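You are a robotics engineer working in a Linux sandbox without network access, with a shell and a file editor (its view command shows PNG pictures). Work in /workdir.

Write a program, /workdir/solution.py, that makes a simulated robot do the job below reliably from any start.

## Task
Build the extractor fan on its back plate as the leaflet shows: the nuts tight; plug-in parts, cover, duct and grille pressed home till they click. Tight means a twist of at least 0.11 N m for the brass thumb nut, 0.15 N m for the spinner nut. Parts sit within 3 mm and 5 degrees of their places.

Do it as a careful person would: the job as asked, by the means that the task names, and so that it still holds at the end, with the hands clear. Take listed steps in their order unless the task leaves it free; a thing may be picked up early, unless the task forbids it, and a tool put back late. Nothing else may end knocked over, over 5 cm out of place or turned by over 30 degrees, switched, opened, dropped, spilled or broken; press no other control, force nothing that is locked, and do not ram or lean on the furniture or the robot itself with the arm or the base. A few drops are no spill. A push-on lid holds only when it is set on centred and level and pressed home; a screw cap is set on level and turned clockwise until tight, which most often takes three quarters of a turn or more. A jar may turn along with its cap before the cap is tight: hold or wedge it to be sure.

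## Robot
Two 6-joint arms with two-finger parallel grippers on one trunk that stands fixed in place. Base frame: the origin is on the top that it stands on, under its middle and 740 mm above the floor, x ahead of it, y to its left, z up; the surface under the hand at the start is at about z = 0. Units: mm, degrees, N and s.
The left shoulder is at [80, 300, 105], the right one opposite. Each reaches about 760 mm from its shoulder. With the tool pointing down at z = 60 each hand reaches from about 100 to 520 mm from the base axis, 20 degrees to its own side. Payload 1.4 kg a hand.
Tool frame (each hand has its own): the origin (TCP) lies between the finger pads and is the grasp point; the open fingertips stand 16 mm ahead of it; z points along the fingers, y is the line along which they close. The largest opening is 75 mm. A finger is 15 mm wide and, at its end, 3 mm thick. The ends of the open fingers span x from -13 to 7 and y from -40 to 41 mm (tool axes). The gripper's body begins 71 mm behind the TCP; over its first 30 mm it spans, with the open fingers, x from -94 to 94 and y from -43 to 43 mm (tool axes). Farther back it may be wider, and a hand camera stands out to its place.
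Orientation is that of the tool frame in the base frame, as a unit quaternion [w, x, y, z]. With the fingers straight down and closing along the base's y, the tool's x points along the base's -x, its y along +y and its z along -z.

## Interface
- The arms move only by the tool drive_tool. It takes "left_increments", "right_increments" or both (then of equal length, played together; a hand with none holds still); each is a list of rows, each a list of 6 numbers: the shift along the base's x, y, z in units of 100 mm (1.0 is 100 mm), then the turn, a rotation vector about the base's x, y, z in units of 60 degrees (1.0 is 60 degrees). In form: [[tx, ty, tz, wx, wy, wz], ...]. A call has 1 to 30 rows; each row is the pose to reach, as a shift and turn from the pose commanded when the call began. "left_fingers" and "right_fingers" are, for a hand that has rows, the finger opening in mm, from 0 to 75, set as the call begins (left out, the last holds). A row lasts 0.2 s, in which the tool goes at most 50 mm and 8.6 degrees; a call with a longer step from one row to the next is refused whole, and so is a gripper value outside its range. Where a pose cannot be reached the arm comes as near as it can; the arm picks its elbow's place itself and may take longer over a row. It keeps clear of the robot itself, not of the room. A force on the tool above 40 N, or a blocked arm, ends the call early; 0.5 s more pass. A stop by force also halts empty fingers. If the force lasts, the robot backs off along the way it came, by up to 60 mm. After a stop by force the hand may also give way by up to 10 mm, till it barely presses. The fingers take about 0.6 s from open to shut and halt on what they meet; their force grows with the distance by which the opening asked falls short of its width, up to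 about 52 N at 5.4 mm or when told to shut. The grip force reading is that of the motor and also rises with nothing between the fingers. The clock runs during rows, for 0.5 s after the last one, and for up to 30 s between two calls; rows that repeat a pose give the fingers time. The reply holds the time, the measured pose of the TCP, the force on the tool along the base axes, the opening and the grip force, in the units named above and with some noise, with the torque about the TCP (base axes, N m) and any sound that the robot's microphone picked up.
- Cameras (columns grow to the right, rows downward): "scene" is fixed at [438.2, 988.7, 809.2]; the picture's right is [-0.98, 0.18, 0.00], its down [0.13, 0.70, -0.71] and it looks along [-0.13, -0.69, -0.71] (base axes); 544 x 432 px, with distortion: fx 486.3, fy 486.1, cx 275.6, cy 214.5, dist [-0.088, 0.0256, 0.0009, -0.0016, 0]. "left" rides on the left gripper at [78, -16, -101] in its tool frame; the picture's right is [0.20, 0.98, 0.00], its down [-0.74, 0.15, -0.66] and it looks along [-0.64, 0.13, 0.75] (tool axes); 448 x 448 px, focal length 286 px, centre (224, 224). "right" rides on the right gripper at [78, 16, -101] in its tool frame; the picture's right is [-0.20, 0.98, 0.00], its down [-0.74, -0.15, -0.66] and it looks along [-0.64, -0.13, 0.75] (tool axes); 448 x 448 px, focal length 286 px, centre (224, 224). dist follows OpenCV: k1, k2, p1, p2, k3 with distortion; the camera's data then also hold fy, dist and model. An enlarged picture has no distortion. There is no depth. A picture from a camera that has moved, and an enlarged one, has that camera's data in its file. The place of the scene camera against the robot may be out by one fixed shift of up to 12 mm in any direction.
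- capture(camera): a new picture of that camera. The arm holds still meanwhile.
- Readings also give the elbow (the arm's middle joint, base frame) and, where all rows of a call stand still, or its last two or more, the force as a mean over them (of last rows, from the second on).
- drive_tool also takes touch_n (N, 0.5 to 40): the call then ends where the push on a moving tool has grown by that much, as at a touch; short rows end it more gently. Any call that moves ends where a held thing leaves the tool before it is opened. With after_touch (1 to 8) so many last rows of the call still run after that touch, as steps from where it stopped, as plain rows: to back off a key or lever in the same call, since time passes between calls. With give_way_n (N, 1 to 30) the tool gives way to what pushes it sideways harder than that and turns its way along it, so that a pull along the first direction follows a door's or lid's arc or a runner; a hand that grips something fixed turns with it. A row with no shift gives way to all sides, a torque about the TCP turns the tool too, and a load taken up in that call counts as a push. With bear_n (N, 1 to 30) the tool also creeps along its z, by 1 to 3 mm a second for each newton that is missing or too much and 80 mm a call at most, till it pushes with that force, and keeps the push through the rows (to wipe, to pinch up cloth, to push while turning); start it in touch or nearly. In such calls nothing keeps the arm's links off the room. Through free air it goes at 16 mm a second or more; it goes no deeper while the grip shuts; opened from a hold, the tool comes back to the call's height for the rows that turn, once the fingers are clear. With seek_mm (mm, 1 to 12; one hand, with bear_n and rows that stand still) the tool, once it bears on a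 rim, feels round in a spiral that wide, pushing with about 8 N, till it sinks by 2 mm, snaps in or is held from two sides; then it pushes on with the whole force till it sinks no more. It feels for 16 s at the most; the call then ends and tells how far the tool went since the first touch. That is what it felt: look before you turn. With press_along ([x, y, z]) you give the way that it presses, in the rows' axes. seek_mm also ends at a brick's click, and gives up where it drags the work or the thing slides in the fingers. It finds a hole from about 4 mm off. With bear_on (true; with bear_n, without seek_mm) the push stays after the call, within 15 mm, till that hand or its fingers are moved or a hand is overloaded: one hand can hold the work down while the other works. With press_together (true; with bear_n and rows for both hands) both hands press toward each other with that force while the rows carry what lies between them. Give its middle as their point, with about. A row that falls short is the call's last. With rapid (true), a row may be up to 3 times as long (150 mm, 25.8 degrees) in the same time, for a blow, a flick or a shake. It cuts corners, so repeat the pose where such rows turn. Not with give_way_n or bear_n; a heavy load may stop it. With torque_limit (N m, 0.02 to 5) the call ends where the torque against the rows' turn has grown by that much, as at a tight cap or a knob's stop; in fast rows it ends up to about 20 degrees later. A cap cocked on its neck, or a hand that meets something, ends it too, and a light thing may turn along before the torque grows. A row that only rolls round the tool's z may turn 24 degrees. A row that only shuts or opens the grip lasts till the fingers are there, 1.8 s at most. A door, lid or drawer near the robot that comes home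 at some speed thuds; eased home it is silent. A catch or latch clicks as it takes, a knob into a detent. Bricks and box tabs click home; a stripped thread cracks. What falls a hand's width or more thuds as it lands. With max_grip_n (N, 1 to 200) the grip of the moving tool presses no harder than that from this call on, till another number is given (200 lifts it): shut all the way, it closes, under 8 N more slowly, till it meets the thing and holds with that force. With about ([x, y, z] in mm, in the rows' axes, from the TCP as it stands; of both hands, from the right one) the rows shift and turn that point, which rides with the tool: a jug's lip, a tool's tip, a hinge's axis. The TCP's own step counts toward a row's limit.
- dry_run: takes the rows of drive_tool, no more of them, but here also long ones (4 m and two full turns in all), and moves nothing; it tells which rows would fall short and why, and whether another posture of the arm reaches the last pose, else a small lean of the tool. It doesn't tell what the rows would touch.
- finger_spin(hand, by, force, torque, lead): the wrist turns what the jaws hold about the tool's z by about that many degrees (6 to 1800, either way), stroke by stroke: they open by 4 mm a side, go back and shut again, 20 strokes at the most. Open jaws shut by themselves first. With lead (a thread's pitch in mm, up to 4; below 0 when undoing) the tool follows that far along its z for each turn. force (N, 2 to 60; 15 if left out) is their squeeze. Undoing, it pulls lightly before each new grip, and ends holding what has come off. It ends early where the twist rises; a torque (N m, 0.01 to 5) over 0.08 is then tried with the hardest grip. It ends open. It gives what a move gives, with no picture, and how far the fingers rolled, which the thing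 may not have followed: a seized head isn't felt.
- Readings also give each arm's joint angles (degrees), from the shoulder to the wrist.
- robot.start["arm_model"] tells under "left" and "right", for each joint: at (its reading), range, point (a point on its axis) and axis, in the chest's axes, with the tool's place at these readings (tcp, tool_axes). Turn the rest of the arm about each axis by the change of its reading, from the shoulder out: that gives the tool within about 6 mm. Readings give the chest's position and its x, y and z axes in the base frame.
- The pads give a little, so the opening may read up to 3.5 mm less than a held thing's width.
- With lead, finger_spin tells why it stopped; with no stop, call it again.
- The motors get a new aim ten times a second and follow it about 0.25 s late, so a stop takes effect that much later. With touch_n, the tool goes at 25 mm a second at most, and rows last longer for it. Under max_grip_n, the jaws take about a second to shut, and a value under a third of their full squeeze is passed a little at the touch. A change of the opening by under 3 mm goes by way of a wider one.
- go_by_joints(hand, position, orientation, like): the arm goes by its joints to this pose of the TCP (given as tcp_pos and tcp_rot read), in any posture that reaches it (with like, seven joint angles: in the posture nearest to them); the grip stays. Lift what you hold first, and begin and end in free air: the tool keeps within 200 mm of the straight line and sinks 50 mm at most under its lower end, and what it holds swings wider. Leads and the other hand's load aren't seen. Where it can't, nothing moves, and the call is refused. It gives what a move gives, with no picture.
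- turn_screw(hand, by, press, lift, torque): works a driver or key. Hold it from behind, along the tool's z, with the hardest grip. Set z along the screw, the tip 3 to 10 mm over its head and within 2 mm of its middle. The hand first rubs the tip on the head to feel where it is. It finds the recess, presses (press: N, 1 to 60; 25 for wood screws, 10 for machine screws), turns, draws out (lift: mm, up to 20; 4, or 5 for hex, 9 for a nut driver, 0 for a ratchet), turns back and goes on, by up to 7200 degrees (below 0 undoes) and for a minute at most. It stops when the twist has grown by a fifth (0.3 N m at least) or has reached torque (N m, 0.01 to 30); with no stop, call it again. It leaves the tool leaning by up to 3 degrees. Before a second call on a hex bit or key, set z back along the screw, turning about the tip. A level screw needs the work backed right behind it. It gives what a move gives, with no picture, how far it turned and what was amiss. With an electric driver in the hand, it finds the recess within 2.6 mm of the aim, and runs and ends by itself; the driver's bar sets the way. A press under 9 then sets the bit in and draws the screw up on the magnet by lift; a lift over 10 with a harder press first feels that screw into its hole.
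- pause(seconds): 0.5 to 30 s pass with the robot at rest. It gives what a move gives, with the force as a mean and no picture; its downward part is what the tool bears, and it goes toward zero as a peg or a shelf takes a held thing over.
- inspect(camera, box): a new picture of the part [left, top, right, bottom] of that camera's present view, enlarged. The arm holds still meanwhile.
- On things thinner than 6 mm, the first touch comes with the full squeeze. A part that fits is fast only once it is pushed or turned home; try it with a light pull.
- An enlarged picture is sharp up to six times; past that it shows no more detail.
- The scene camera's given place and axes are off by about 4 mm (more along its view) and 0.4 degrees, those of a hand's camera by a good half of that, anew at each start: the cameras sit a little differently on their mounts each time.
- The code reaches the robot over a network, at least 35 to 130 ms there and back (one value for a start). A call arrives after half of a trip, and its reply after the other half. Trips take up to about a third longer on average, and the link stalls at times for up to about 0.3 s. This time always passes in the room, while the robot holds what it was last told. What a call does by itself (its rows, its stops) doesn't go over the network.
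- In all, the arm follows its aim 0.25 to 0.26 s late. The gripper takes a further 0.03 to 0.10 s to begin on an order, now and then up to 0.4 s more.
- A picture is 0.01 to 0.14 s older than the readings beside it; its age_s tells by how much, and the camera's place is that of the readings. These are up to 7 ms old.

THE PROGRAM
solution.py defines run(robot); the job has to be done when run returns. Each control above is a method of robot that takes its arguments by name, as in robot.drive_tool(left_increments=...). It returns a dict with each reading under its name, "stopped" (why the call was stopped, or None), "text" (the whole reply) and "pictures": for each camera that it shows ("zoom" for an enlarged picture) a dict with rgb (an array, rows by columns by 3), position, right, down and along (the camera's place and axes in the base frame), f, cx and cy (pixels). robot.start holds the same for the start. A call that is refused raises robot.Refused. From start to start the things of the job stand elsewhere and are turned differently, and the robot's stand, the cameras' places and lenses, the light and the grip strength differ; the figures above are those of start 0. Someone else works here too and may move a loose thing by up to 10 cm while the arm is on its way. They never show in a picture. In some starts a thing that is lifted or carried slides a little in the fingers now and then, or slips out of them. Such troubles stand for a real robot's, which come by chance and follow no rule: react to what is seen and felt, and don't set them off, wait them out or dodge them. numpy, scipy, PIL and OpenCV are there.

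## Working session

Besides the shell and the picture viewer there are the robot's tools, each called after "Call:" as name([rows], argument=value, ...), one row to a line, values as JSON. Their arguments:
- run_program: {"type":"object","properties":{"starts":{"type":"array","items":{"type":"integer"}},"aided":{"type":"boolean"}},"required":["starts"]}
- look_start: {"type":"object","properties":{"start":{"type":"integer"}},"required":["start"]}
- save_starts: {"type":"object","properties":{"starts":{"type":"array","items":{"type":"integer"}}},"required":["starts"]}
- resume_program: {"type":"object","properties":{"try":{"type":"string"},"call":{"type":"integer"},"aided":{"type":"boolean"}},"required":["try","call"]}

Start 0 reads:
clock: 0.0
left_tcp_pos: [397.3, 293.5, 116.6]
left_tcp_rot: [-0.002, -0.001, 1.0, -0.007]
left_wrist_force: [-0.2, -0.6, 0.1]
left_moment: [-0.04, -0.01, 0.02]
left_grip_width: 75.2
left_grasp_force: 0.2
left_joint angles: [0.6, 24.7, 0.0, 76.4, 79.1, 89.2, 0.7]
left_elbow: [190.3, 300.4, 345.2]
right_tcp_pos: [397.8, -293.5, 124.4]
right_tcp_rot: [-0.007, 0.002, 1.0, 0.006]
right_wrist_force: [0.1, 0.2, 0.1]
right_moment: [0.02, 0.0, 0.0]
right_grip_width: 75.0
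right_grasp_force: 0.1
right_joint angles: [0.6, 25.5, 0.0, 73.6, 81.6, 89.3, 0.9]
right_elbow: [193.8, -297.3, 340.2]
chest position: [0.2, -0.1, 104.9]
chest axes: [[1.0, 0.0, 0.0], [0.0, 1.0, 0.0], [0.0, 0.0, 1.0]]
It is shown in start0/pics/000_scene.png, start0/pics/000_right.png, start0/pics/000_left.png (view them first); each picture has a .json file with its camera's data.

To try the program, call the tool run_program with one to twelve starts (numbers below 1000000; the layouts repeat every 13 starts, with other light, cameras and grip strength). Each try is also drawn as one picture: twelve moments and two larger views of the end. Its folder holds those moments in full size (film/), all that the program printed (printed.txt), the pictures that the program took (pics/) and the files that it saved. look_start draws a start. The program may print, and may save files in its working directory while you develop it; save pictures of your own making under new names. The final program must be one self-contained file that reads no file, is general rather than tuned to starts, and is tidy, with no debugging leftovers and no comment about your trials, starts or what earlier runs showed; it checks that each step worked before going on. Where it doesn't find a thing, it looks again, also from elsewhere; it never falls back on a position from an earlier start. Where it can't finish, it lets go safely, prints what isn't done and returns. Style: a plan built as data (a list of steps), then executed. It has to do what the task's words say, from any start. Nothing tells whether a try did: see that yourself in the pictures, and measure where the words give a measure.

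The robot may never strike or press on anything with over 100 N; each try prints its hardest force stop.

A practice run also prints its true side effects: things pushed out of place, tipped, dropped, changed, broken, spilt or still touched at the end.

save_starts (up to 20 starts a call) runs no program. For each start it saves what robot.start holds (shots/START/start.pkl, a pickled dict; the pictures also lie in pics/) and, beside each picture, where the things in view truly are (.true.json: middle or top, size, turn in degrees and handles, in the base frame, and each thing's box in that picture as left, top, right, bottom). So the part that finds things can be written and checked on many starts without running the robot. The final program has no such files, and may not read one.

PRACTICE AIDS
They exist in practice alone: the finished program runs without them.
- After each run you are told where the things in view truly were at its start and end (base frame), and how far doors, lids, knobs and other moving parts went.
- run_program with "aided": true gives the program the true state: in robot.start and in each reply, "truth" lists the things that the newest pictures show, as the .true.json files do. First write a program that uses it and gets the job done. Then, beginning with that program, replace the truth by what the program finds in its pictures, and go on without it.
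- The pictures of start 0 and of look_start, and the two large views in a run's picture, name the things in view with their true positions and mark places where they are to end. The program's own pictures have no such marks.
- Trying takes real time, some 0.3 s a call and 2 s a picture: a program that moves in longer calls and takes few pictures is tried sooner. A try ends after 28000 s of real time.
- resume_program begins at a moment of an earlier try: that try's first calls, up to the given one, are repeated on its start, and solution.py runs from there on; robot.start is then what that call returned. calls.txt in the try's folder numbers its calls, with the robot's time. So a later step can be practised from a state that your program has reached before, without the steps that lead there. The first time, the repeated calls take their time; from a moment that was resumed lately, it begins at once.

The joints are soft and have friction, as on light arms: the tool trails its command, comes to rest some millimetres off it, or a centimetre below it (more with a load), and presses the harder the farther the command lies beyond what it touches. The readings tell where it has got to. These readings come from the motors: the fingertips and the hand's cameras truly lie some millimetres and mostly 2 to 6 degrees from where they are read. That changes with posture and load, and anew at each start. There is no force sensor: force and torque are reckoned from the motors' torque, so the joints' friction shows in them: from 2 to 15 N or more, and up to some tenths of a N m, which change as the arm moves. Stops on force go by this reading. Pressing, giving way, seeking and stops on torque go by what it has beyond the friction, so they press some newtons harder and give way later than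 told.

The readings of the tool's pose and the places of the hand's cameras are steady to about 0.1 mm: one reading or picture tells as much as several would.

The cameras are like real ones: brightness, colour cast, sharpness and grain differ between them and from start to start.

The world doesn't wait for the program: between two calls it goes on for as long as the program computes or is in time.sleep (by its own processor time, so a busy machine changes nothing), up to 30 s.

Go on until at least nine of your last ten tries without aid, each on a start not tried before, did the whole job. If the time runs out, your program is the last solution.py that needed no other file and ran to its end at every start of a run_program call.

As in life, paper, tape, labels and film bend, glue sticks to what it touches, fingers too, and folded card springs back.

```bash
cd /workdir; ls -laR . | head -50; cat start0/pics/*.json; nproc; free -g; python3 -c "import cv2, numpy, scipy; print(cv2.__version__, numpy.__version__, scipy.__version__)"
```

```text
.:
total 16
drwxr-xr-x  4 agent agent 4096 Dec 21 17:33 .
drwxr-xr-x 22 root  root  4096 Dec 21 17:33 ..
drwxr-xr-x  2 agent agent 4096 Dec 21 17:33 pics
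drwxr-xr-x  3 agent agent 4096 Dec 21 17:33 start0

./pics:
total 8
drwxr-xr-x 2 agent agent 4096 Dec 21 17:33 .
drwxr-xr-x 4 agent agent 4096 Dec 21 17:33 ..

./start0:
total 12
drwxr-xr-x 3 agent agent 4096 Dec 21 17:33 .
drwxr-xr-x 4 agent agent 4096 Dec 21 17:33 ..
drwxr-xr-x 2 agent agent 4096 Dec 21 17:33 pics

./start0/pics:
total 752
drwxr-xr-x 2 agent agent   4096 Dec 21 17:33 .
drwxr-xr-x 3 agent agent   4096 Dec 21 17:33 ..
-rw-r--r-- 1 agent agent    196 Jan  1  1970 000_left.json
-rw-r--r-- 1 agent agent 235153 Jan  1  1970 000_left.png
-rw-r--r-- 1 agent agent    196 Jan  1  1970 000_right.json
-rw-r--r-- 1 agent agent 203356 Jan  1  1970 000_right.png
-rw-r--r-- 1 agent agent    273 Jan  1  1970 000_scene.json
-rw-r--r-- 1 agent agent 305952 Jan  1  1970 000_scene.png
{"position": [320.0, 278.7, 216.4], "right": [-0.2049, 0.9787, -0.0126], "down": [0.7398, 0.1633, 0.6527], "along": [0.6408, 0.1244, -0.7576], "f": 285.5, "cx": 224.0, "cy": 224.0, "age_s": 0.041}{"position": [321.5, -278.1, 225.2], "right": [0.2082, 0.978, 0.0104], "down": [0.7458, -0.1656, 0.6453], "along": [0.6328, -0.1266, -0.7639], "f": 285.5, "cx": 224.0, "cy": 224.0, "age_s": 0.016}{"position": [438.2, 988.7, 809.2], "right": [-0.9836, 0.1805, 0.0], "down": [0.1278, 0.6967, -0.7059], "along": [-0.1274, -0.6943, -0.7084], "f": 486.3, "cx": 275.6, "cy": 214.5, "fy": 486.1, "dist": [-0.088, 0.0256, 0.0009, -0.0016, 0], "model": "radial", "age_s": 0.028}2
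               total        used        free      shared  buff/cache   available
Mem:               3           0           3           0           0           3
Swap:              0           0           0
4.12.0 2.3.5 1.16.1
```

View /workdir/start0/pics/000_scene.png

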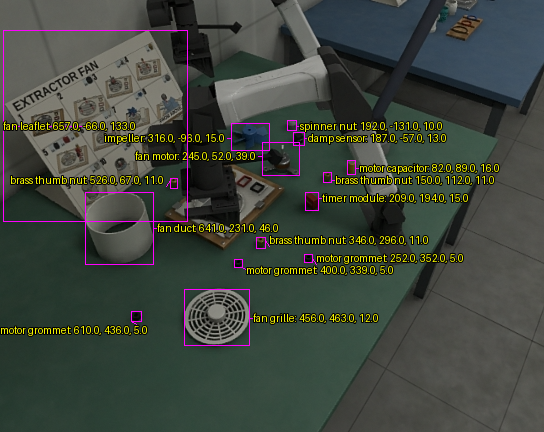

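View /workdir/start0/pics/000_right.png

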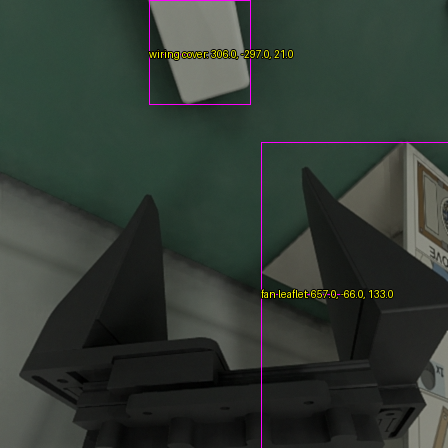

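View /workdir/start0/pics/000_left.png

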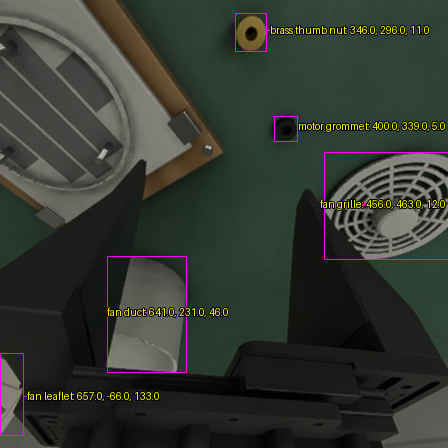

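Call:
save_starts(starts=[0,1,2,3,4,5,6,7,8,9,10,11,12])

```text
shots/0: start.pkl, pics/000_scene.true.json, pics/000_right.true.json, pics/000_left.true.json
shots/1: start.pkl, pics/000_scene.true.json, pics/000_right.true.json, pics/000_left.true.json
shots/2: start.pkl, pics/000_scene.true.json, pics/000_right.true.json, pics/000_left.true.json
shots/3: start.pkl, pics/000_scene.true.json, pics/000_right.true.json, pics/000_left.true.json
shots/4: start.pkl, pics/000_scene.true.json, pics/000_right.true.json, pics/000_left.true.json
shots/5: start.pkl, pics/000_scene.true.json, pics/000_right.true.json, pics/000_left.true.json
shots/6: start.pkl, pics/000_scene.true.json, pics/000_right.true.json, pics/000_left.true.json
shots/7: start.pkl, pics/000_scene.true.json, pics/000_right.true.json, pics/000_left.true.json
shots/8: start.pkl, pics/000_scene.true.json, pics/000_right.true.json, pics/000_left.true.json
shots/9: start.pkl, pics/000_scene.true.json, pics/000_right.true.json, pics/000_left.true.json
shots/10: start.pkl, pics/000_scene.true.json, pics/000_right.true.json, pics/000_left.true.json
shots/11: start.pkl, pics/000_scene.true.json, pics/000_right.true.json, pics/000_left.true.json
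shots/12: start.pkl, pics/000_scene.true.json, pics/000_right.true.json, pics/000_left.true.json
```

```bash
cd /workdir; ls -R shots/0; cat shots/0/pics/000_scene.true.json; echo; cat shots/0/pics/000_left.true.json; echo; cat shots/0/pics/000_right.true.json; python3 -c "
import pickle
d=pickle.load(open('shots/0/start.pkl','rb'))
for k,v in d.items():
    if k=='pictures':
        for c,p in v.items(): print(c,{a:(b if a!='rgb' else b.shape) for a,b in p.items()})
    else: print(k,repr(v))
"
```

```text
shots/0:
pics
start.pkl

shots/0/pics:
000_left.json
000_left.png
000_left.true.json
000_right.json
000_right.png
000_right.true.json
000_scene.json
000_scene.png
000_scene.true.json
{"time_s": 0.0, "things": [{"name": "motor grommet", "centre": [252.0, 352.0, 5.0], "size": [16.0, 16.0, 10.0], "yaw": 73.0, "tilt": 0, "foot_top_z": [0.0, 10.0], "box": [304, 254, 312, 262]}, {"name": "motor grommet", "centre": [400.0, 339.0, 5.0], "size": [16.0, 16.0, 10.0], "yaw": 39.0, "tilt": 0, "foot_top_z": [0.0, 10.0], "box": [234, 259, 242, 267]}, {"name": "motor grommet", "centre": [610.0, 436.0, 5.0], "size": [16.0, 16.0, 10.0], "yaw": 153.0, "tilt": 0, "foot_top_z": [0.0, 10.0], "box": [131, 311, 141, 321]}, {"name": "fan motor", "centre": [245.0, 52.0, 39.0], "size": [94.0, 84.0, 78.0], "yaw": 40.0, "tilt": 0, "foot_top_z": [0.0, 78.0], "box": [262, 142, 299, 175]}, {"name": "impeller", "centre": [316.0, -96.0, 15.0], "size": [107.0, 104.0, 30.0], "yaw": -38.0, "tilt": 0, "foot_top_z": [0.0, 30.0], "box": [231, 123, 269, 150]}, {"name": "brass thumb nut", "centre": [526.0, 67.0, 11.0], "size": [17.0, 17.0, 22.0], "yaw": 112.0, "tilt": 0, "foot_top_z": [0.0, 22.0], "box": [170, 178, 177, 188]}, {"name": "brass thumb nut", "centre": [150.0, 112.0, 11.0], "size": [17.0, 17.0,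 22.0], "yaw": 102.0, "tilt": 0, "foot_top_z": [0.0, 22.0], "box": [323, 172, 331, 182]}, {"name": "brass thumb nut", "centre": [346.0, 296.0, 11.0], "size": [17.0, 17.0, 22.0], "yaw": 115.0, "tilt": 0, "foot_top_z": [0.0, 22.0], "box": [256, 237, 265, 248]}, {"name": "spinner nut", "centre": [192.0, -131.0, 10.0], "size": [26.0, 26.0, 20.0], "yaw": 129.0, "tilt": 0, "foot_top_z": [0.0, 20.0], "box": [287, 120, 296, 130]}, {"name": "motor capacitor", "centre": [82.0, 89.0, 16.0], "size": [18.0, 18.0, 32.0], "yaw": 66.0, "tilt": 0, "foot_top_z": [0.0, 32.0], "box": [347, 160, 355, 174]}, {"name": "timer module", "centre": [209.0, 194.0, 15.0], "size": [28.0, 16.0, 30.0], "yaw": -62.0, "tilt": 0, "foot_top_z": [0.0, 30.0], "box": [305, 192, 318, 210]}, {"name": "damp sensor", "centre": [187.0, -57.0, 13.0], "size": [20.0, 18.0, 26.0], "yaw": 21.0, "tilt": 0, "foot_top_z": [0.0, 26.0], "box": [293, 132, 304, 145]}, {"name": "wiring cover", "centre": [306.0, -297.0, 21.0], "size": [44.0, 126.0, 42.0], "yaw": -86.0, "tilt": 0, "foot_top_z": [0.0, 42.0]}, {"name": "fan duct", "centre": [641.0, 231.0, 46.0], "size": [125.0, 125.0, 92.0], "yaw": -76.0, "tilt": 0, "foot_top_z": [0.0, 92.0], "box": [85, 192, 153, 264]}, {"name": "fan grille", "centre": [456.0, 463.0, 12.0], "size": [125.0, 125.0, 24.0], "yaw": -57.0, "tilt": 0, "foot_top_z": [0.0, 24.0], "box": [184, 289, 249, 345]}, {"name": "fan leaflet", "centre": [657.0, -66.0, 133.0], "size": [420.0, 193.0, 265.0], "yaw": -135.0, "tilt": 0, "foot_top_z": [0.0, 265.0], "box": [3, 30, 187, 221]}]}
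{"time_s": 0.0, "things": [{"name": "motor grommet", "centre": [252.0, 352.0, 5.0], "size": [16.0, 16.0, 10.0], "yaw": 73.0, "tilt": 0, "foot_top_z": [0.0, 10.0]}, {"name": "motor grommet", "centre": [400.0, 339.0, 5.0], "size": [16.0, 16.0, 10.0], "yaw": 39.0, "tilt": 0, "foot_top_z": [0.0, 10.0], "box": [274, 116, 297, 141]}, {"name": "motor grommet", "centre": [610.0, 436.0, 5.0], "size": [16.0, 16.0, 10.0], "yaw": 153.0, "tilt": 0, "foot_top_z": [0.0, 10.0]}, {"name": "fan motor", "centre": [245.0, 52.0, 39.0], "size": [94.0, 84.0, 78.0], "yaw": 40.0, "tilt": 0, "foot_top_z": [0.0, 78.0]}, {"name": "impeller", "centre": [316.0, -96.0, 15.0], "size": [107.0, 104.0, 30.0], "yaw": -38.0, "tilt": 0, "foot_top_z": [0.0, 30.0]}, {"name": "brass thumb nut", "centre": [526.0, 67.0, 11.0], "size": [17.0, 17.0, 22.0], "yaw": 112.0, "tilt": 0, "foot_top_z": [0.0, 22.0]}, {"name": "brass thumb nut", "centre": [150.0, 112.0, 11.0], "size": [17.0, 17.0, 22.0], "yaw": 102.0, "tilt": 0, "foot_top_z": [0.0, 22.0]}, {"name": "brass thumb nut", "centre": [346.0, 296.0, 11.0], "size": [17.0, 17.0, 22.0], "yaw": 115.0, "tilt": 0, "foot_top_z": [0.0, 22.0], "box": [235, 13, 266, 51]}, {"name": "spinner nut", "centre": [192.0, -131.0, 10.0], "size": [26.0, 26.0, 20.0], "yaw": 129.0, "tilt": 0, "foot_top_z": [0.0, 20.0]}, {"name": "motor capacitor", "centre": [82.0, 89.0, 16.0], "size": [18.0, 18.0, 32.0], "yaw": 66.0, "tilt": 0, "foot_top_z": [0.0, 32.0]}, {"name": "timer module", "centre": [209.0, 194.0, 15.0], "size": [28.0, 16.0, 30.0], "yaw": -62.0, "tilt": 0, "foot_top_z": [0.0, 30.0]}, {"name": "damp sensor", "centre": [187.0, -57.0, 13.0], "size": [20.0, 18.0, 26.0], "yaw": 21.0, "tilt": 0, "foot_top_z": [0.0, 26.0]}, {"name": "wiring cover", "centre": [306.0, -297.0, 21.0], "size":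 [44.0, 126.0, 42.0], "yaw": -86.0, "tilt": 0, "foot_top_z": [0.0, 42.0]}, {"name": "fan duct", "centre": [641.0, 231.0, 46.0], "size": [125.0, 125.0, 92.0], "yaw": -76.0, "tilt": 0, "foot_top_z": [0.0, 92.0], "box": [107, 256, 186, 372]}, {"name": "fan grille", "centre": [456.0, 463.0, 12.0], "size": [125.0, 125.0, 24.0], "yaw": -57.0, "tilt": 0, "foot_top_z": [0.0, 24.0], "box": [324, 152, 448, 259]}, {"name": "fan leaflet", "centre": [657.0, -66.0, 133.0], "size": [420.0, 193.0, 265.0], "yaw": -135.0, "tilt": 0, "foot_top_z": [0.0, 265.0], "box": [0, 353, 23, 435]}]}
{"time_s": 0.0, "things": [{"name": "motor grommet", "centre": [252.0, 352.0, 5.0], "size": [16.0, 16.0, 10.0], "yaw": 73.0, "tilt": 0, "foot_top_z": [0.0, 10.0]}, {"name": "motor grommet", "centre": [400.0, 339.0, 5.0], "size": [16.0, 16.0, 10.0], "yaw": 39.0, "tilt": 0, "foot_top_z": [0.0, 10.0]}, {"name": "motor grommet", "centre": [610.0, 436.0, 5.0], "size": [16.0, 16.0, 10.0], "yaw": 153.0, "tilt": 0, "foot_top_z": [0.0, 10.0]}, {"name": "fan motor", "centre": [245.0, 52.0, 39.0], "size": [94.0, 84.0, 78.0], "yaw": 40.0, "tilt": 0, "foot_top_z": [0.0, 78.0]}, {"name": "impeller", "centre": [316.0, -96.0, 15.0], "size": [107.0, 104.0, 30.0], "yaw": -38.0, "tilt": 0, "foot_top_z": [0.0, 30.0]}, {"name": "brass thumb nut", "centre": [526.0, 67.0, 11.0], "size": [17.0, 17.0, 22.0], "yaw": 112.0, "tilt": 0, "foot_top_z": [0.0, 22.0]}, {"name": "brass thumb nut", "centre": [150.0, 112.0, 11.0], "size": [17.0, 17.0, 22.0], "yaw": 102.0, "tilt": 0, "foot_top_z": [0.0, 22.0]}, {"name": "brass thumb nut", "centre": [346.0, 296.0, 11.0], "size": [17.0, 17.0, 22.0], "yaw": 115.0, "tilt": 0, "foot_top_z": [0.0, 22.0]}, {"name": "spinner nut", "centre": [192.0, -131.0, 10.0], "size": [26.0, 26.0, 20.0], "yaw": 129.0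, "tilt": 0, "foot_top_z": [0.0, 20.0]}, {"name": "motor capacitor", "centre": [82.0, 89.0, 16.0], "size": [18.0, 18.0, 32.0], "yaw": 66.0, "tilt": 0, "foot_top_z": [0.0, 32.0]}, {"name": "timer module", "centre": [209.0, 194.0, 15.0], "size": [28.0, 16.0, 30.0], "yaw": -62.0, "tilt": 0, "foot_top_z": [0.0, 30.0]}, {"name": "damp sensor", "centre": [187.0, -57.0, 13.0], "size": [20.0, 18.0, 26.0], "yaw": 21.0, "tilt": 0, "foot_top_z": [0.0, 26.0]}, {"name": "wiring cover", "centre": [306.0, -297.0, 21.0], "size": [44.0, 126.0, 42.0], "yaw": -86.0, "tilt": 0, "foot_top_z": [0.0, 42.0], "box": [149, 0, 250, 104]}, {"name": "fan duct", "centre": [641.0, 231.0, 46.0], "size": [125.0, 125.0, 92.0], "yaw": -76.0, "tilt": 0, "foot_top_z": [0.0, 92.0]}, {"name": "fan grille", "centre": [456.0, 463.0, 12.0], "size": [125.0, 125.0, 24.0], "yaw": -57.0, "tilt": 0, "foot_top_z": [0.0, 24.0]}, {"name": "fan leaflet", "centre": [657.0, -66.0, 133.0], "size": [420.0, 193.0, 265.0], "yaw": -135.0, "tilt": 0, "foot_top_z": [0.0, 265.0], "box": [261, 142, 448, 448]}]}stopped None
text 'clock: 0.0\nleft_tcp_pos: [397.3, 293.5, 116.6]\nleft_tcp_rot: [-0.002, -0.001, 1.0, -0.007]\nleft_wrist_force: [-0.2, -0.6, 0.1]\nleft_moment: [-0.04, -0.01, 0.02]\nleft_grip_width: 75.2\nleft_grasp_force: 0.2\nleft_joint angles: [0.6, 24.7, 0.0, 76.4, 79.1, 89.2, 0.7]\nleft_elbow: [190.3, 300.4, 345.2]\nright_tcp_pos: [397.8, -293.5, 124.4]\nright_tcp_rot: [-0.007, 0.002, 1.0, 0.006]\nright_wrist_force: [0.1, 0.2, 0.1]\nright_moment: [0.02, 0.0, 0.0]\nright_grip_width: 75.0\nright_grasp_force: 0.1\nright_joint angles: [0.6, 25.5, 0.0, 73.6, 81.6, 89.3, 0.9]\nright_elbow: [193.8, -297.3, 340.2]\nchest position: [0.2, -0.1, 104.9]\nchest axes: [[1.0, 0.0, 0.0], [0.0, 1.0, 0.0], [0.0, 0.0, 1.0]]'
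clock 0.0
left_tcp_pos [397.3, 293.5, 116.6]
left_tcp_rot [-0.002, -0.001, 1.0, -0.007]
left_wrist_force [-0.2, -0.6, 0.1]
left_moment [-0.04, -0.01, 0.02]
left_grip_width 75.2
left_grasp_force 0.2
left_joint angles [0.6, 24.7, 0.0, 76.4, 79.1, 89.2, 0.7]
left_elbow [190.3, 300.4, 345.2]
right_tcp_pos [397.8, -293.5, 124.4]
right_tcp_rot [-0.007, 0.002, 1.0, 0.006]
right_wrist_force [0.1, 0.2, 0.1]
right_moment [0.02, 0.0, 0.0]
right_grip_width 75.0
right_grasp_force 0.1
right_joint angles [0.6, 25.5, 0.0, 73.6, 81.6, 89.3, 0.9]
right_elbow [193.8, -297.3, 340.2]
chest position [0.2, -0.1, 104.9]
chest axes [[1.0, 0.0, 0.0], [0.0, 1.0, 0.0], [0.0, 0.0, 1.0]]
scene {'position': array([438.2, 988.7, 809.2]), 'right': array([-0.9836,  0.1805,  0.    ]), 'down': array([ 0.1278,  0.6967, -0.7059]), 'along': array([-0.1274, -0.6943, -0.7084]), 'f': 486.3, 'cx': 275.6, 'cy': 214.5, 'fy': 486.1, 'dist': array([-0.088 ,  0.0256,  0.0009, -0.0016,  0.    ]), 'model': 'radial', 'age_s': 0.028, 'rgb': (432, 544, 3)}
right {'position': array([ 321.5, -278.1,  225.2]), 'right': array([0.2082, 0.978 , 0.0104]), 'down': array([ 0.7458, -0.1656,  0.6453]), 'along': array([ 0.6328, -0.1266, -0.7639]), 'f': 285.5, 'cx': 224.0, 'cy': 224.0, 'age_s': 0.016, 'rgb': (448, 448, 3)}
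left {'position': array([320. , 278.7, 216.4]), 'right': array([-0.2049,  0.9787, -0.0126]), 'down': array([0.7398, 0.1633, 0.6527]), 'along': array([ 0.6408,  0.1244, -0.7576]), 'f': 285.5, 'cx': 224.0, 'cy': 224.0, 'age_s': 0.041, 'rgb': (448, 448, 3)}
arm_model {'left': {'at': [0.57, 24.68, 0.0, 76.42, 79.08, 89.19, 0.72], 'range': [[-148.0, 173.0], [-88.0, 118.0], [0.0, 0.0], [2.0, 175.0], [-88.0, 88.0], [2.0, 178.0], [-118.0, 118.0]], 'point': [[60.0, 300.0, -40.9], [80.0, 299.8, 0.0], [80.0, 299.8, 0.0], [190.2, 298.7, 239.9], [442.2, 296.2, 251.6], [481.5, 295.8, 177.5], [441.8, 295.7, 142.3]], 'axis': [[0.0, 0.0, -1.0], [0.01, 1.0, 0.0], [0.0, 0.0, 0.0], [0.01, 1.0, 0.0], [0.01, 1.0, 0.0], [0.9999, -0.01, -0.0032], [0.0033, 0.0141, 0.9999]], 'slides': [False, False, False, False, False, False, False], 'tcp': [397.4, 293.7, 11.5], 'tool_axes': [[-1.0, -0.0025, 0.0034], [-0.0026, 0.9999, -0.0141], [-0.0033, -0.0141, -0.9999]]}, 'right': {'at': [0.6, 25.47, 0.0, 73.63, 81.64, 89.26, 0.89], 'range': [[-148.0, 173.0], [-88.0, 118.0], [0.0, 0.0], [2.0, 175.0], [-88.0, 88.0], [2.0, 178.0], [-118.0, 118.0]], 'point': [[60.0, -300.0, -40.9], [80.0, -299.8, 0.0], [80.0, -299.8, 0.0], [193.5, -298.6, 238.4], [444.9, -295.9, 258.9], [483.4, -295.5, 184.4], [443.5, -295.5, 149.6]], 'axis': [[0.0, 0.0, 1.0], [-0.0105, 0.9999, 0.0], [0.0, 0.0, 0.0], [-0.0105, 0.9999, 0.0], [-0.0105, 0.9999, 0.0], [-0.9999, -0.0105, 0.0129], [-0.013, 0.0127, -0.9998]], 'slides': [False, False, False, False, False, False, False], 'tcp': [397.8, -293.6, 19.2], 'tool_axes': [[-0.9999, 0.0049, 0.0131], [0.0051, 0.9999, 0.0127], [-0.013, 0.0127, -0.9998]]}}
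```

```bash
cd /workdir; python3 -c "
from PIL import Image
ims=[Image.open(f'shots/{i}/pics/000_scene.png') for i in range(13)]
print([i.size for i in ims])
for k,g in enumerate([ims[:6],ims[6:12]]):
    W=Image.new('RGB',(544*3,432*2))
    for i,m in enumerate(g): W.paste(m,((i%3)*544,(i//3)*432))
    W.save(f'/tmp/m{k}.png')
"
python3 -c "
import json
for i in range(13):
    d=json.load(open(f'shots/{i}/pics/000_scene.true.json'))
    print(i, json.load(open(f'shots/{i}/pics/000_scene.json'))['position'])
    for t in d['things']: print('   ',t['name'],t['centre'],t['size'],t['yaw'],'box' in t)
" | head -120
```

```text
[(544, 432), (544, 432), (544, 432), (544, 432), (544, 432), (544, 432), (544, 432), (544, 432), (544, 432), (544, 432), (544, 432), (544, 432), (544, 432)]
0 [438.2, 988.7, 809.2]
    motor grommet [252.0, 352.0, 5.0] [16.0, 16.0, 10.0] 73.0 True
    motor grommet [400.0, 339.0, 5.0] [16.0, 16.0, 10.0] 39.0 True
    motor grommet [610.0, 436.0, 5.0] [16.0, 16.0, 10.0] 153.0 True
    fan motor [245.0, 52.0, 39.0] [94.0, 84.0, 78.0] 40.0 True
    impeller [316.0, -96.0, 15.0] [107.0, 104.0, 30.0] -38.0 True
    brass thumb nut [526.0, 67.0, 11.0] [17.0, 17.0, 22.0] 112.0 True
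    brass thumb nut [150.0, 112.0, 11.0] [17.0, 17.0, 22.0] 102.0 True
    brass thumb nut [346.0, 296.0, 11.0] [17.0, 17.0, 22.0] 115.0 True
    spinner nut [192.0, -131.0, 10.0] [26.0, 26.0, 20.0] 129.0 True
    motor capacitor [82.0, 89.0, 16.0] [18.0, 18.0, 32.0] 66.0 True
    timer module [209.0, 194.0, 15.0] [28.0, 16.0, 30.0] -62.0 True
    damp sensor [187.0, -57.0, 13.0] [20.0, 18.0, 26.0] 21.0 True
    wiring cover [306.0, -297.0, 21.0] [44.0, 126.0, 42.0] -86.0 False
    fan duct [641.0, 231.0, 46.0] [125.0, 125.0, 92.0] -76.0 True
    fan grille [456.0, 463.0, 12.0] [125.0, 125.0, 24.0] -57.0 True
    fan leaflet [657.0, -66.0, 133.0] [420.0, 193.0, 265.0] -135.0 True
1 [-64.5, 0.8, 1461.1]
    motor grommet [504.0, 351.0, 5.0] [16.0, 16.0, 10.0] -62.0 False
    motor grommet [194.0, 237.0, 5.0] [16.0, 16.0, 10.0] -144.0 True
    fan motor [295.0, 32.0, 39.0] [94.0, 84.0, 78.0] 56.0 True
    impeller [449.0, 61.0, 15.0] [107.0, 104.0, 30.0] -153.0 True
    brass thumb nut [140.0, 279.0, 11.0] [17.0, 17.0, 22.0] 92.0 True
    brass thumb nut [373.0, 493.0, 11.0] [17.0, 17.0, 22.0] 84.0 True
    brass thumb nut [388.0, 434.0, 11.0] [17.0, 17.0, 22.0] -151.0 False
    spinner nut [160.0, 39.0, 10.0] [26.0, 26.0, 20.0] -143.0 True
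    motor capacitor [485.0, -124.0, 16.0] [18.0, 18.0, 32.0] 84.0 True
    timer module [346.0, 135.0, 15.0] [28.0, 16.0, 30.0] -75.0 True
    damp sensor [158.0, -53.0, 13.0] [20.0, 18.0, 26.0] 153.0 True
    wiring cover [651.0, -29.0, 21.0] [44.0, 126.0, 42.0] 16.0 True
    fan duct [460.0, 530.0, 46.0] [125.0, 125.0, 92.0] -90.0 True
    fan grille [178.0, 555.0, 12.0] [125.0, 125.0, 24.0] 131.0 True
    fan leaflet [718.0, 271.0, 133.0] [420.0, 193.0, 265.0] -92.0 True
2 [-647.2, -197.4, 1048.1]
    motor grommet [535.0, 90.0, 5.0] [16.0, 16.0, 10.0] 42.0 True
    motor grommet [684.0, 339.0, 5.0] [16.0, 16.0, 10.0] -63.0 False
    motor grommet [256.0, 236.0, 5.0] [16.0, 16.0, 10.0] 84.0 True
    fan motor [132.0, 204.0, 39.0] [94.0, 84.0, 78.0] -45.0 True
    impeller [301.0, -105.0, 15.0] [107.0, 104.0, 30.0] -54.0 True
    brass thumb nut [268.0, 6.0, 11.0] [17.0, 17.0, 22.0] 104.0 True
    brass thumb nut [462.0, 256.0, 11.0] [17.0, 17.0, 22.0] -103.0 False
    brass thumb nut [235.0, -15.0, 11.0] [17.0, 17.0, 22.0] 99.0 True
    spinner nut [252.0, 176.0, 10.0] [26.0, 26.0, 20.0] 94.0 True
    timer module [131.0, -64.0, 15.0] [28.0, 16.0, 30.0] -139.0 True
    damp sensor [159.0, -118.0, 13.0] [20.0, 18.0, 26.0] -116.0 True
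    wiring cover [273.0, -254.0, 21.0] [44.0, 126.0, 42.0] 24.0 True
    fan duct [602.0, 219.0, 46.0] [125.0, 125.0, 92.0] -132.0 True
    fan grille [327.0, 446.0, 12.0] [125.0, 125.0, 24.0] -84.0 True
    fan leaflet [597.0, -116.0, 133.0] [420.0, 193.0, 265.0] -131.0 True
3 [-368.9, 86.0, 983.2]
    motor grommet [234.0, 251.0, 5.0] [16.0, 16.0, 10.0] 10.0 True
    motor grommet [102.0, 124.0, 5.0] [16.0, 16.0, 10.0] -98.0 True
    motor grommet [332.0, 276.0, 5.0] [16.0, 16.0, 10.0] 122.0 True
    fan motor [206.0, 86.0, 39.0] [94.0, 84.0, 78.0] -119.0 True
    impeller [204.0, -340.0, 15.0] [107.0, 104.0, 30.0] 154.0 True
    brass thumb nut [314.0, 237.0, 11.0] [17.0, 17.0, 22.0] -44.0 True
    brass thumb nut [487.0, 191.0, 11.0] [17.0, 17.0, 22.0] 138.0 True
    brass thumb nut [590.0, -5.0, 11.0] [17.0, 17.0, 22.0] 2.0 True
    spinner nut [499.0, -54.0, 10.0] [26.0, 26.0, 20.0] -75.0 True
    motor capacitor [13.0, -109.0, 16.0] [18.0, 18.0, 32.0] 167.0 True
    timer module [103.0, -10.0, 15.0] [28.0, 16.0, 30.0] 12.0 True
    wiring cover [312.0, -72.0, 21.0] [44.0, 126.0, 42.0] 69.0 True
    fan duct [639.0, 209.0, 46.0] [125.0, 125.0, 92.0] -50.0 True
    fan grille [510.0, 377.0, 12.0] [125.0, 125.0, 24.0] 91.0 True
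    fan leaflet [587.0, -204.0, 133.0] [420.0, 193.0, 265.0] -131.0 True
4 [-40.3, -299.1, 977.1]
    motor grommet [271.0, 340.0, 5.0] [16.0, 16.0, 10.0] 106.0 True
    motor grommet [439.0, 341.0, 5.0] [16.0, 16.0, 10.0] 10.0 True
    motor grommet [379.0, 416.0, 5.0] [16.0, 16.0, 10.0] 18.0 True
    fan motor [120.0, -8.0, 39.0] [94.0, 84.0, 78.0] 154.0 True
    impeller [459.0, -1.0, 15.0] [107.0, 104.0, 30.0] 180.0 True
    brass thumb nut [278.0, -38.0, 11.0] [17.0, 17.0, 22.0] 77.0 True
    brass thumb nut [280.0, -176.0, 11.0] [17.0, 17.0, 22.0] 101.0 True
    brass thumb nut [101.0, 134.0, 11.0] [17.0, 17.0, 22.0] -10.0 True
    spinner nut [345.0, -160.0, 10.0] [26.0, 26.0, 20.0] 105.0 True
    motor capacitor [280.0, 68.0, 16.0] [18.0, 18.0, 32.0] 81.0 True
    timer module [517.0, 86.0, 15.0] [28.0, 16.0, 30.0] -21.0 True
    damp sensor [633.0, -142.0, 13.0] [20.0, 18.0, 26.0] -95.0 True
    wiring cover [452.0, -134.0, 21.0] [44.0, 126.0, 42.0] -93.0 True
    fan duct [488.0, 490.0, 46.0] [125.0, 125.0, 92.0] -9.0 True
    fan grille [219.0, 571.0, 12.0] [125.0, 125.0, 24.0] 62.0 True
    fan leaflet [711.0, 186.0, 133.0] [420.0, 193.0, 265.0] -89.0 True
5 [-34.2, 493.9, 918.1]
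    motor grommet [189.0, 42.0, 5.0] [16.0, 16.0, 10.0] 41.0 True
    motor grommet [207.0, 285.0, 5.0] [16.0, 16.0, 10.0] 48.0 True
    motor grommet [240.0, 136.0, 5.0] [16.0, 16.0, 10.0] -29.0 True
    fan motor [310.0, -127.0, 39.0] [94.0, 84.0, 78.0] 47.0 True
    impeller [468.0, -141.0, 15.0] [107.0, 104.0, 30.0] -76.0 True
    brass thumb nut [122.0, -52.0, 11.0] [17.0, 17.0, 22.0] 3.0 True
    brass thumb nut [536.0, 159.0, 11.0] [17.0, 17.0, 22.0] -56.0 False
    brass thumb nut [177.0, -49.0, 11.0] [17.0, 17.0, 22.0] -22.0 True
    spinner nut [104.0, 73.0, 10.0] [26.0, 26.0, 20.0] 154.0 True
    motor capacitor [274.0, -216.0, 16.0] [18.0, 18.0, 32.0] -171.0 True
    timer module [253.0, -6.0, 15.0] [28.0, 16.0, 30.0] 46.0 True
    damp sensor [479.0, -294.0, 13.0] [20.0, 18.0, 26.0] -10.0 True
    wiring cover [653.0, -79.0, 21.0] [44.0, 126.0, 42.0] 99.0 True
    fan duct [467.0, 339.0, 46.0] [125.0, 125.0, 92.0] 44.0 True
    fan grille [258.0, 439.0, 12.0] [125.0, 125.0, 24.0] 7.0 True
    fan leaflet [714.0, 187.0, 133.0] [420.0, 193.0, 265.0] -88.0 True
6 [114.9, 137.6, 1100.2]
    motor grommet [278.0, 73.0, 5.0] [16.0, 16.0, 10.0] -43.0 True
    motor grommet [458.0, 551.0, 5.0] [16.0, 16.0, 10.0] 62.0 False
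    motor grommet [321.0, 37.0, 5.0] [16.0, 16.0, 10.0] -57.0 True
    fan motor [374.0, -87.0, 39.0] [94.0, 84.0, 78.0] 68.0 True
    impeller [510.0, 14.0, 15.0] [107.0, 104.0, 30.0] 166.0 True
    brass thumb nut [244.0, 250.0, 11.0] [17.0, 17.0, 22.0] 15.0 True
    brass thumb nut [222.0, 107.0, 11.0] [17.0, 17.0, 22.0] -133.0 True
    brass thumb nut [540.0, 296.0, 11.0] [17.0, 17.0, 22.0] 124.0 True
    spinner nut [229.0, 188.0, 10.0] [26.0, 26.0, 20.0] 5.0 True
    motor capacitor [267.0, -203.0, 16.0] [18.0, 18.0, 32.0] 115.0 True
    timer module [504.0, 171.0, 15.0] [28.0, 16.0, 30.0] -81.0 True
    damp sensor [233.0, -16.0, 13.0] [20.0, 18.0, 26.0] 116.0 True
    wiring cover [534.0, -175.0, 21.0] [44.0, 126.0, 42.0] 17.0 True
    fan duct [501.0, 422.0, 46.0] [125.0, 125.0, 92.0] -130.0 True
    fan grille [303.0, 425.0, 12.0] [125.0, 125.0, 24.0] 76.0 True
7 [-333.5, 150.7, 854.8]
    motor grommet [391.0, 259.0, 5.0] [16.0, 16.0, 10.0] 9.0 True
    motor grommet [259.0, 128.0, 5.0] [16.0, 16.0, 10.0] 92.0 True
    motor grommet [251.0, 230.0, 5.0] [16.0, 16.0, 10.0] -171.0 True
    fan motor [499.0, -43.0, 39.0] [94.0, 84.0, 78.0] 46.0 TrueException ignored on flushing sys.stdout:
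BrokenPipeError: [Errno 32] Broken pipe
```

View /tmp/m0.png

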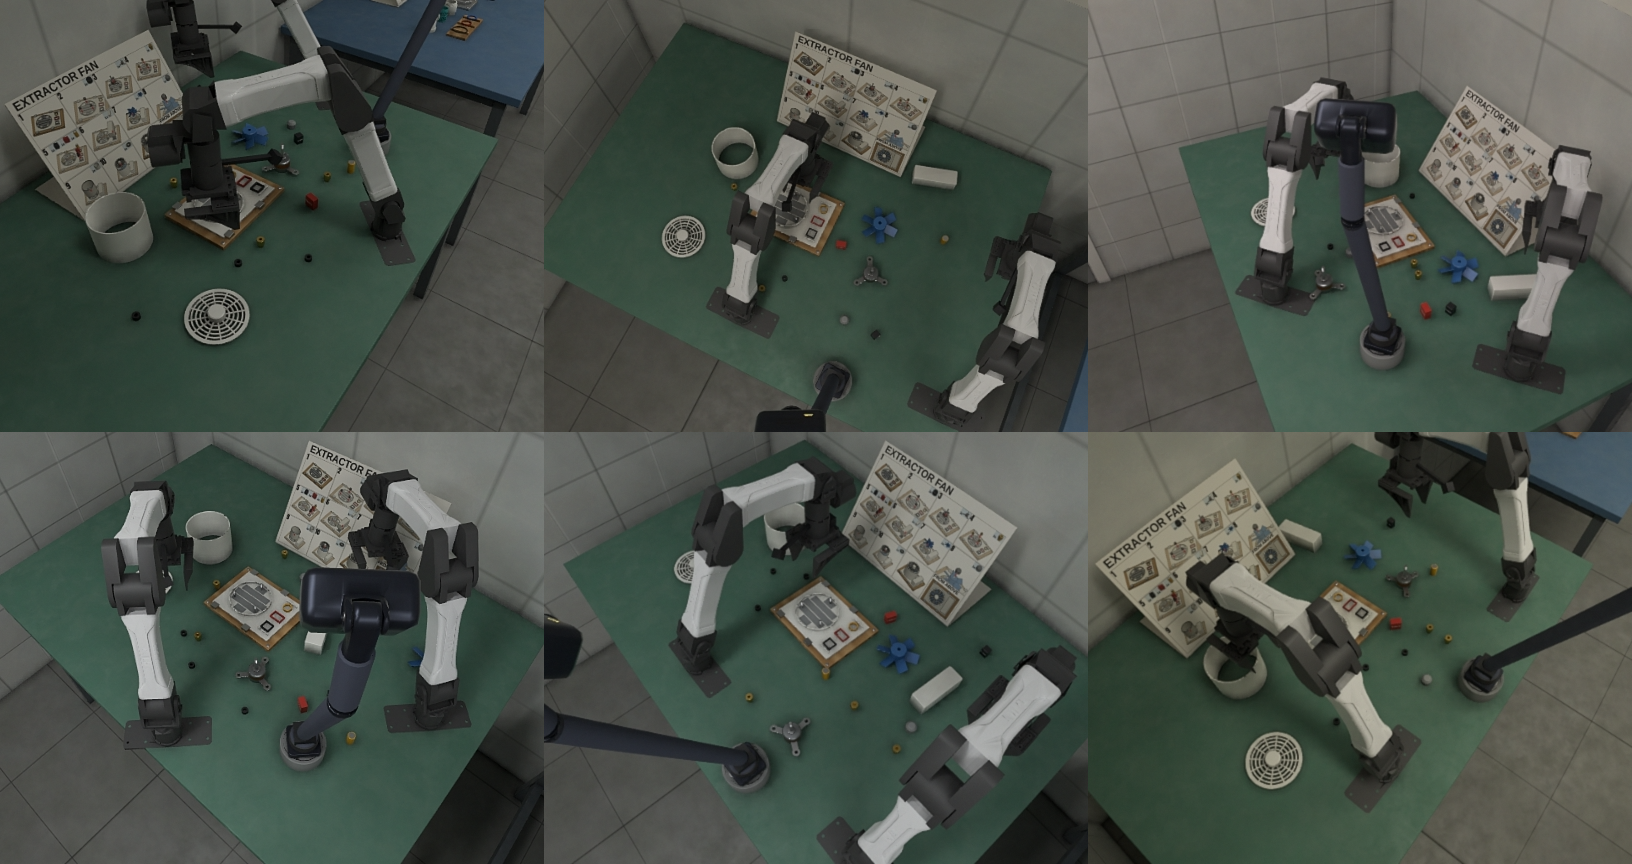

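View /tmp/m1.png

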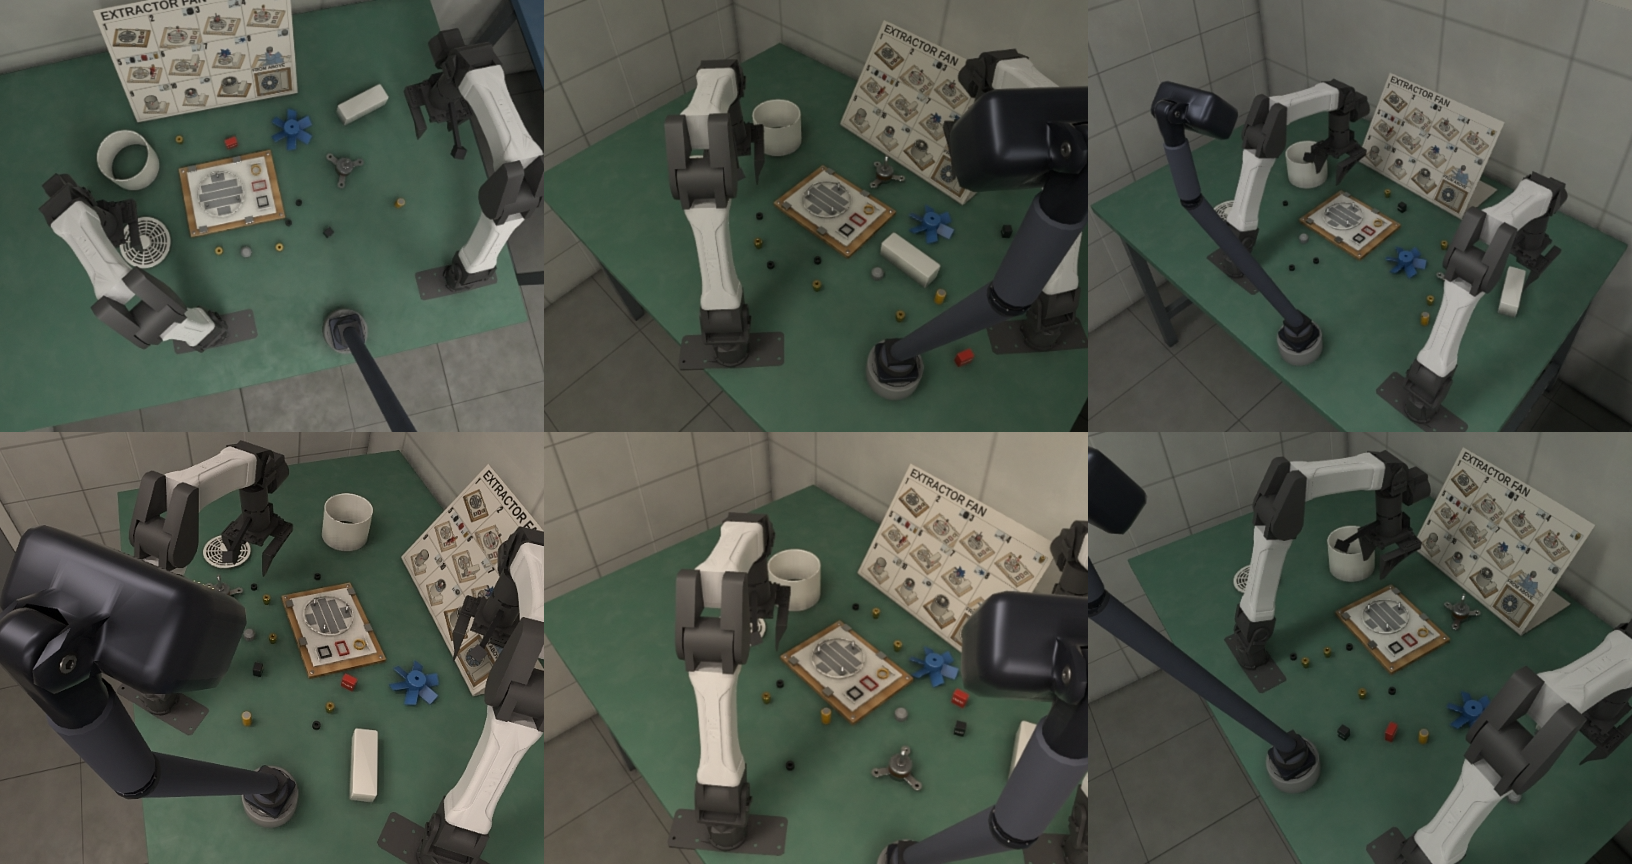

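```bash
cd /workdir; cat > solution.py <<'E'
import numpy as np
from PIL import Image
def run(robot):
    n=0
    def z(box,name):
        r=robot.inspect(camera="scene",box=box)
        p=r["pictures"]["zoom"]
        print(name,{k:(v if k!='rgb' else v.shape) for k,v in p.items()}, r['clock'] if 'clock' in r else None, r['text'])
    z([90,0,300,125],'all')
    for r in range(3):
        for c in range(4):
            x=100+c*48+r*6; y=8+r*33-c*6
            z([x-8,max(0,y-5),x+62,max(0,y-5)+56],f'{r}{c}')
    z([170,140,295,245],'plate')
    z([175,160,255,230],'plate')
    z([225,150,295,220],'plate')
    z([315,140,375,195],'motor')
    z([262,100,322,155],'imp')
    z([200,225,290,275],'nuts')
    z([90,120,170,200],'duct')
    z([330,75,400,130],'cover')
E
```

```text
(no output)
```

Call:
run_program(starts=[6], aided=true)

```text
start 6: the program ran to its end; ended at 2 s after 21 calls; force stops 0; side effects: none; picture: runs/002_start6/film.png
truly, at the start (base frame, mm): motor grommet middle [278.0, 73.0, 5.0], turned -43.0 degrees; motor grommet middle [458.0, 551.0, 5.0], turned 62.0 degrees; motor grommet middle [321.0, 37.0, 5.0], turned -57.0 degrees; fan motor middle [374.0, -87.0, 39.0], turned 68.0 degrees; impeller middle [510.0, 14.0, 15.0], turned 166.0 degrees; brass thumb nut middle [244.0, 250.0, 11.0], turned 15.0 degrees; brass thumb nut middle [222.0, 107.0, 11.0], turned -133.0 degrees; brass thumb nut middle [540.0, 296.0, 11.0], turned 124.0 degrees; spinner nut middle [229.0, 188.0, 10.0], turned 5.0 degrees; motor capacitor middle [267.0, -203.0, 16.0], turned 115.0 degrees; timer module middle [504.0, 171.0, 15.0], turned -81.0 degrees; damp sensor middle [233.0, -16.0, 13.0], turned 116.0 degrees; wiring cover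 middle [534.0, -175.0, 21.0], turned 17.0 degrees; fan duct middle [501.0, 422.0, 46.0], turned -130.0 degrees; fan grille middle [303.0, 425.0, 12.0], turned 76.0 degrees
truly, at the end (base frame, mm): motor grommet middle [278.0, 73.0, 5.0], turned -43.0 degrees; motor grommet middle [458.0, 551.0, 5.0], turned 62.0 degrees; motor grommet middle [321.0, 37.0, 5.0], turned -57.0 degrees; fan motor middle [374.0, -87.0, 39.0], turned 68.0 degrees; impeller middle [510.0, 14.0, 15.0], turned 166.0 degrees; brass thumb nut middle [244.0, 250.0, 11.0], turned 15.0 degrees; brass thumb nut middle [222.0, 107.0, 11.0], turned -133.0 degrees; brass thumb nut middle [540.0, 296.0, 11.0], turned 124.0 degrees; spinner nut middle [229.0, 188.0, 10.0], turned 5.0 degrees; motor capacitor middle [267.0, -203.0, 16.0], turned 115.0 degrees; timer module middle [504.0, 171.0, 15.0], turned -81.0 degrees; damp sensor middle [233.0, -16.0, 13.0], turned 116.0 degrees; wiring cover middle [534.0, -175.0, 21.0], turned 17.0 degrees; fan duct middle [501.0, 422.0, 46.0], turned -130.0 degrees; fan grille middle [303.0, 425.0, 12.0], turned 76.0 degrees
position': array([ 114.9,  137.6, 1100.2]), 'right': array([-0.2107, -0.9776,  0.    ]), 'down': array([-0.9616,  0.2072, -0.1799]), 'along': array([ 0.1759, -0.0379, -0.9837]), 'f': 1868.5, 'cx': 450.5, 'cy': 309.0, 'age_s': 0.101, 'rgb': (435, 544, 3)} None 4.12 times; it has an f, cx and cy of its own
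plate {'position': array([ 114.9,  137.6, 1100.2]), 'right': array([-0.2107, -0.9776,  0.    ]), 'down': array([-0.9616,  0.2072, -0.1799]), 'along': array([ 0.1759, -0.0379, -0.9837]), 'f': 2805.0, 'cx': 647.7, 'cy': 338.9, 'age_s': 0.067, 'rgb': (435, 544, 3)} None 6.18 times; it has an f, cx and cy of its own
plate {'position': array([ 114.9,  137.6, 1100.2]), 'right': array([-0.2107, -0.9776,  0.    ]), 'down': array([-0.9616,  0.2072, -0.1799]), 'along': array([ 0.1759, -0.0379, -0.9837]), 'f': 2811.8, 'cx': 368.6, 'cy': 400.9, 'age_s': 0.09, 'rgb': (435, 544, 3)} None 6.19 times; it has an f, cx and cy of its own
motor {'position': array([ 114.9,  137.6, 1100.2]), 'right': array([-0.2107, -0.9776,  0.    ]), 'down': array([-0.9616,  0.2072, -0.1799]), 'along': array([ 0.1759, -0.0379, -0.9837]), 'f': 3556.6, 'cx': -275.3, 'cy': 588.4, 'age_s': 0.114, 'rgb': (435, 544, 3)} None 7.84 times; it has an f, cx and cy of its own
imp {'position': array([ 114.9,  137.6, 1100.2]), 'right': array([-0.2107, -0.9776,  0.    ]), 'down': array([-0.9616,  0.2072, -0.1799]), 'along': array([ 0.1759, -0.0379, -0.9837]), 'f': 3540.4, 'cx': 142.5, 'cy': 900.1, 'age_s': 0.07, 'rgb': (435, 544, 3)} None 7.80 times; it has an f, cx and cy of its own
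nuts {'position': array([ 114.9,  137.6, 1100.2]), 'right': array([-0.2107, -0.9776,  0.    ]), 'down': array([-0.9616,  0.2072, -0.1799]), 'along': array([ 0.1759, -0.0379, -0.9837]), 'f': 2736.2, 'cx': 456.7, 'cy': 2.7, 'age_s': 0.083, 'rgb': (435, 544, 3)} None 6.03 times; it has an f, cx and cy of its own
duct {'position': array([ 114.9,  137.6, 1100.2]), 'right': array([-0.2107, -0.9776,  0.    ]), 'down': array([-0.9616,  0.2072, -0.1799]), 'along': array([ 0.1759, -0.0379, -0.9837]), 'f': 2419.3, 'cx': 1057.1, 'cy': 513.1, 'age_s': 0.117, 'rgb': (435, 544, 3)} None 5.33 times; it has an f, cx and cy of its own
cover {'position': array([ 114.9,  137.6, 1100.2]), 'right': array([-0.2107, -0.9776,  0.    ]), 'down': array([-0.9616,  0.2072, -0.1799]), 'along': array([ 0.1759, -0.0379, -0.9837]), 'f': 3435.7, 'cx': -414.0, 'cy': 1076.3, 'age_s': 0.073, 'rgb': (435, 544, 3)} None 7.57 times; it has an f, cx and cy of its own
```

```bash
cd /workdir; ls runs/002_start6 runs/002_start6/pics; cat runs/002_start6/calls.txt | head -5; cat > /workdir/mos.py <<'E'
import sys
from PIL import Image, ImageDraw
def mos(files,out,cols=3,scale=1.0):
    ims=[Image.open(f).convert('RGB') for f in files]
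    w=int(max(i.size[0] for i in ims)*scale); h=int(max(i.size[1] for i in ims)*scale)
    rows=(len(ims)+cols-1)//cols
    W=Image.new('RGB',(w*cols,h*rows))
    for i,m in enumerate(ims):
        if scale!=1: m=m.resize((int(m.size[0]*scale),int(m.size[1]*scale)),Image.LANCZOS)
        ImageDraw.Draw(m).text((2,2),files[i].split('/')[-1],fill=(255,255,0))
        W.paste(m,((i%cols)*w,(i//cols)*h))
    W.save(out)
if __name__=='__main__':
    mos(sys.argv[4:],sys.argv[1],int(sys.argv[2]),float(sys.argv[3]))
E
cd runs/002_start6/pics; f=($(ls *zoom*.png)); python3 /workdir/mos.py /tmp/a.png 3 1 ${f[@]:1:6};  python3 /workdir/mos.py /tmp/b.png 3 1 ${f[@]:7:6}; python3 /workdir/mos.py /tmp/c.png 3 1 ${f[@]:13:8} ${f[0]}
```

```text
runs/002_start6:
calls.txt
film
film.png
pics
printed.txt
solution.py

runs/002_start6/pics:
000_left.json
000_left.png
000_right.json
000_right.png
000_scene.json
000_scene.png
001_zoom.json
001_zoom.png
002_zoom.json
002_zoom.png
003_zoom.json
003_zoom.png
004_zoom.json
004_zoom.png
005_zoom.json
005_zoom.png
006_zoom.json
006_zoom.png
007_zoom.json
007_zoom.png
008_zoom.json
008_zoom.png
009_zoom.json
009_zoom.png
010_zoom.json
010_zoom.png
011_zoom.json
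011_zoom.png
012_zoom.json
012_zoom.png
013_zoom.json
013_zoom.png
014_zoom.json
014_zoom.png
015_zoom.json
015_zoom.png
016_zoom.json
016_zoom.png
017_zoom.json
017_zoom.png
018_zoom.json
018_zoom.png
019_zoom.json
019_zoom.png
020_zoom.json
020_zoom.png
021_zoom.json
021_zoom.png
1 0.1 s inspect
2 0.1 s inspect
3 0.4 s inspect
4 0.5 s inspect
5 0.6 s inspect
```

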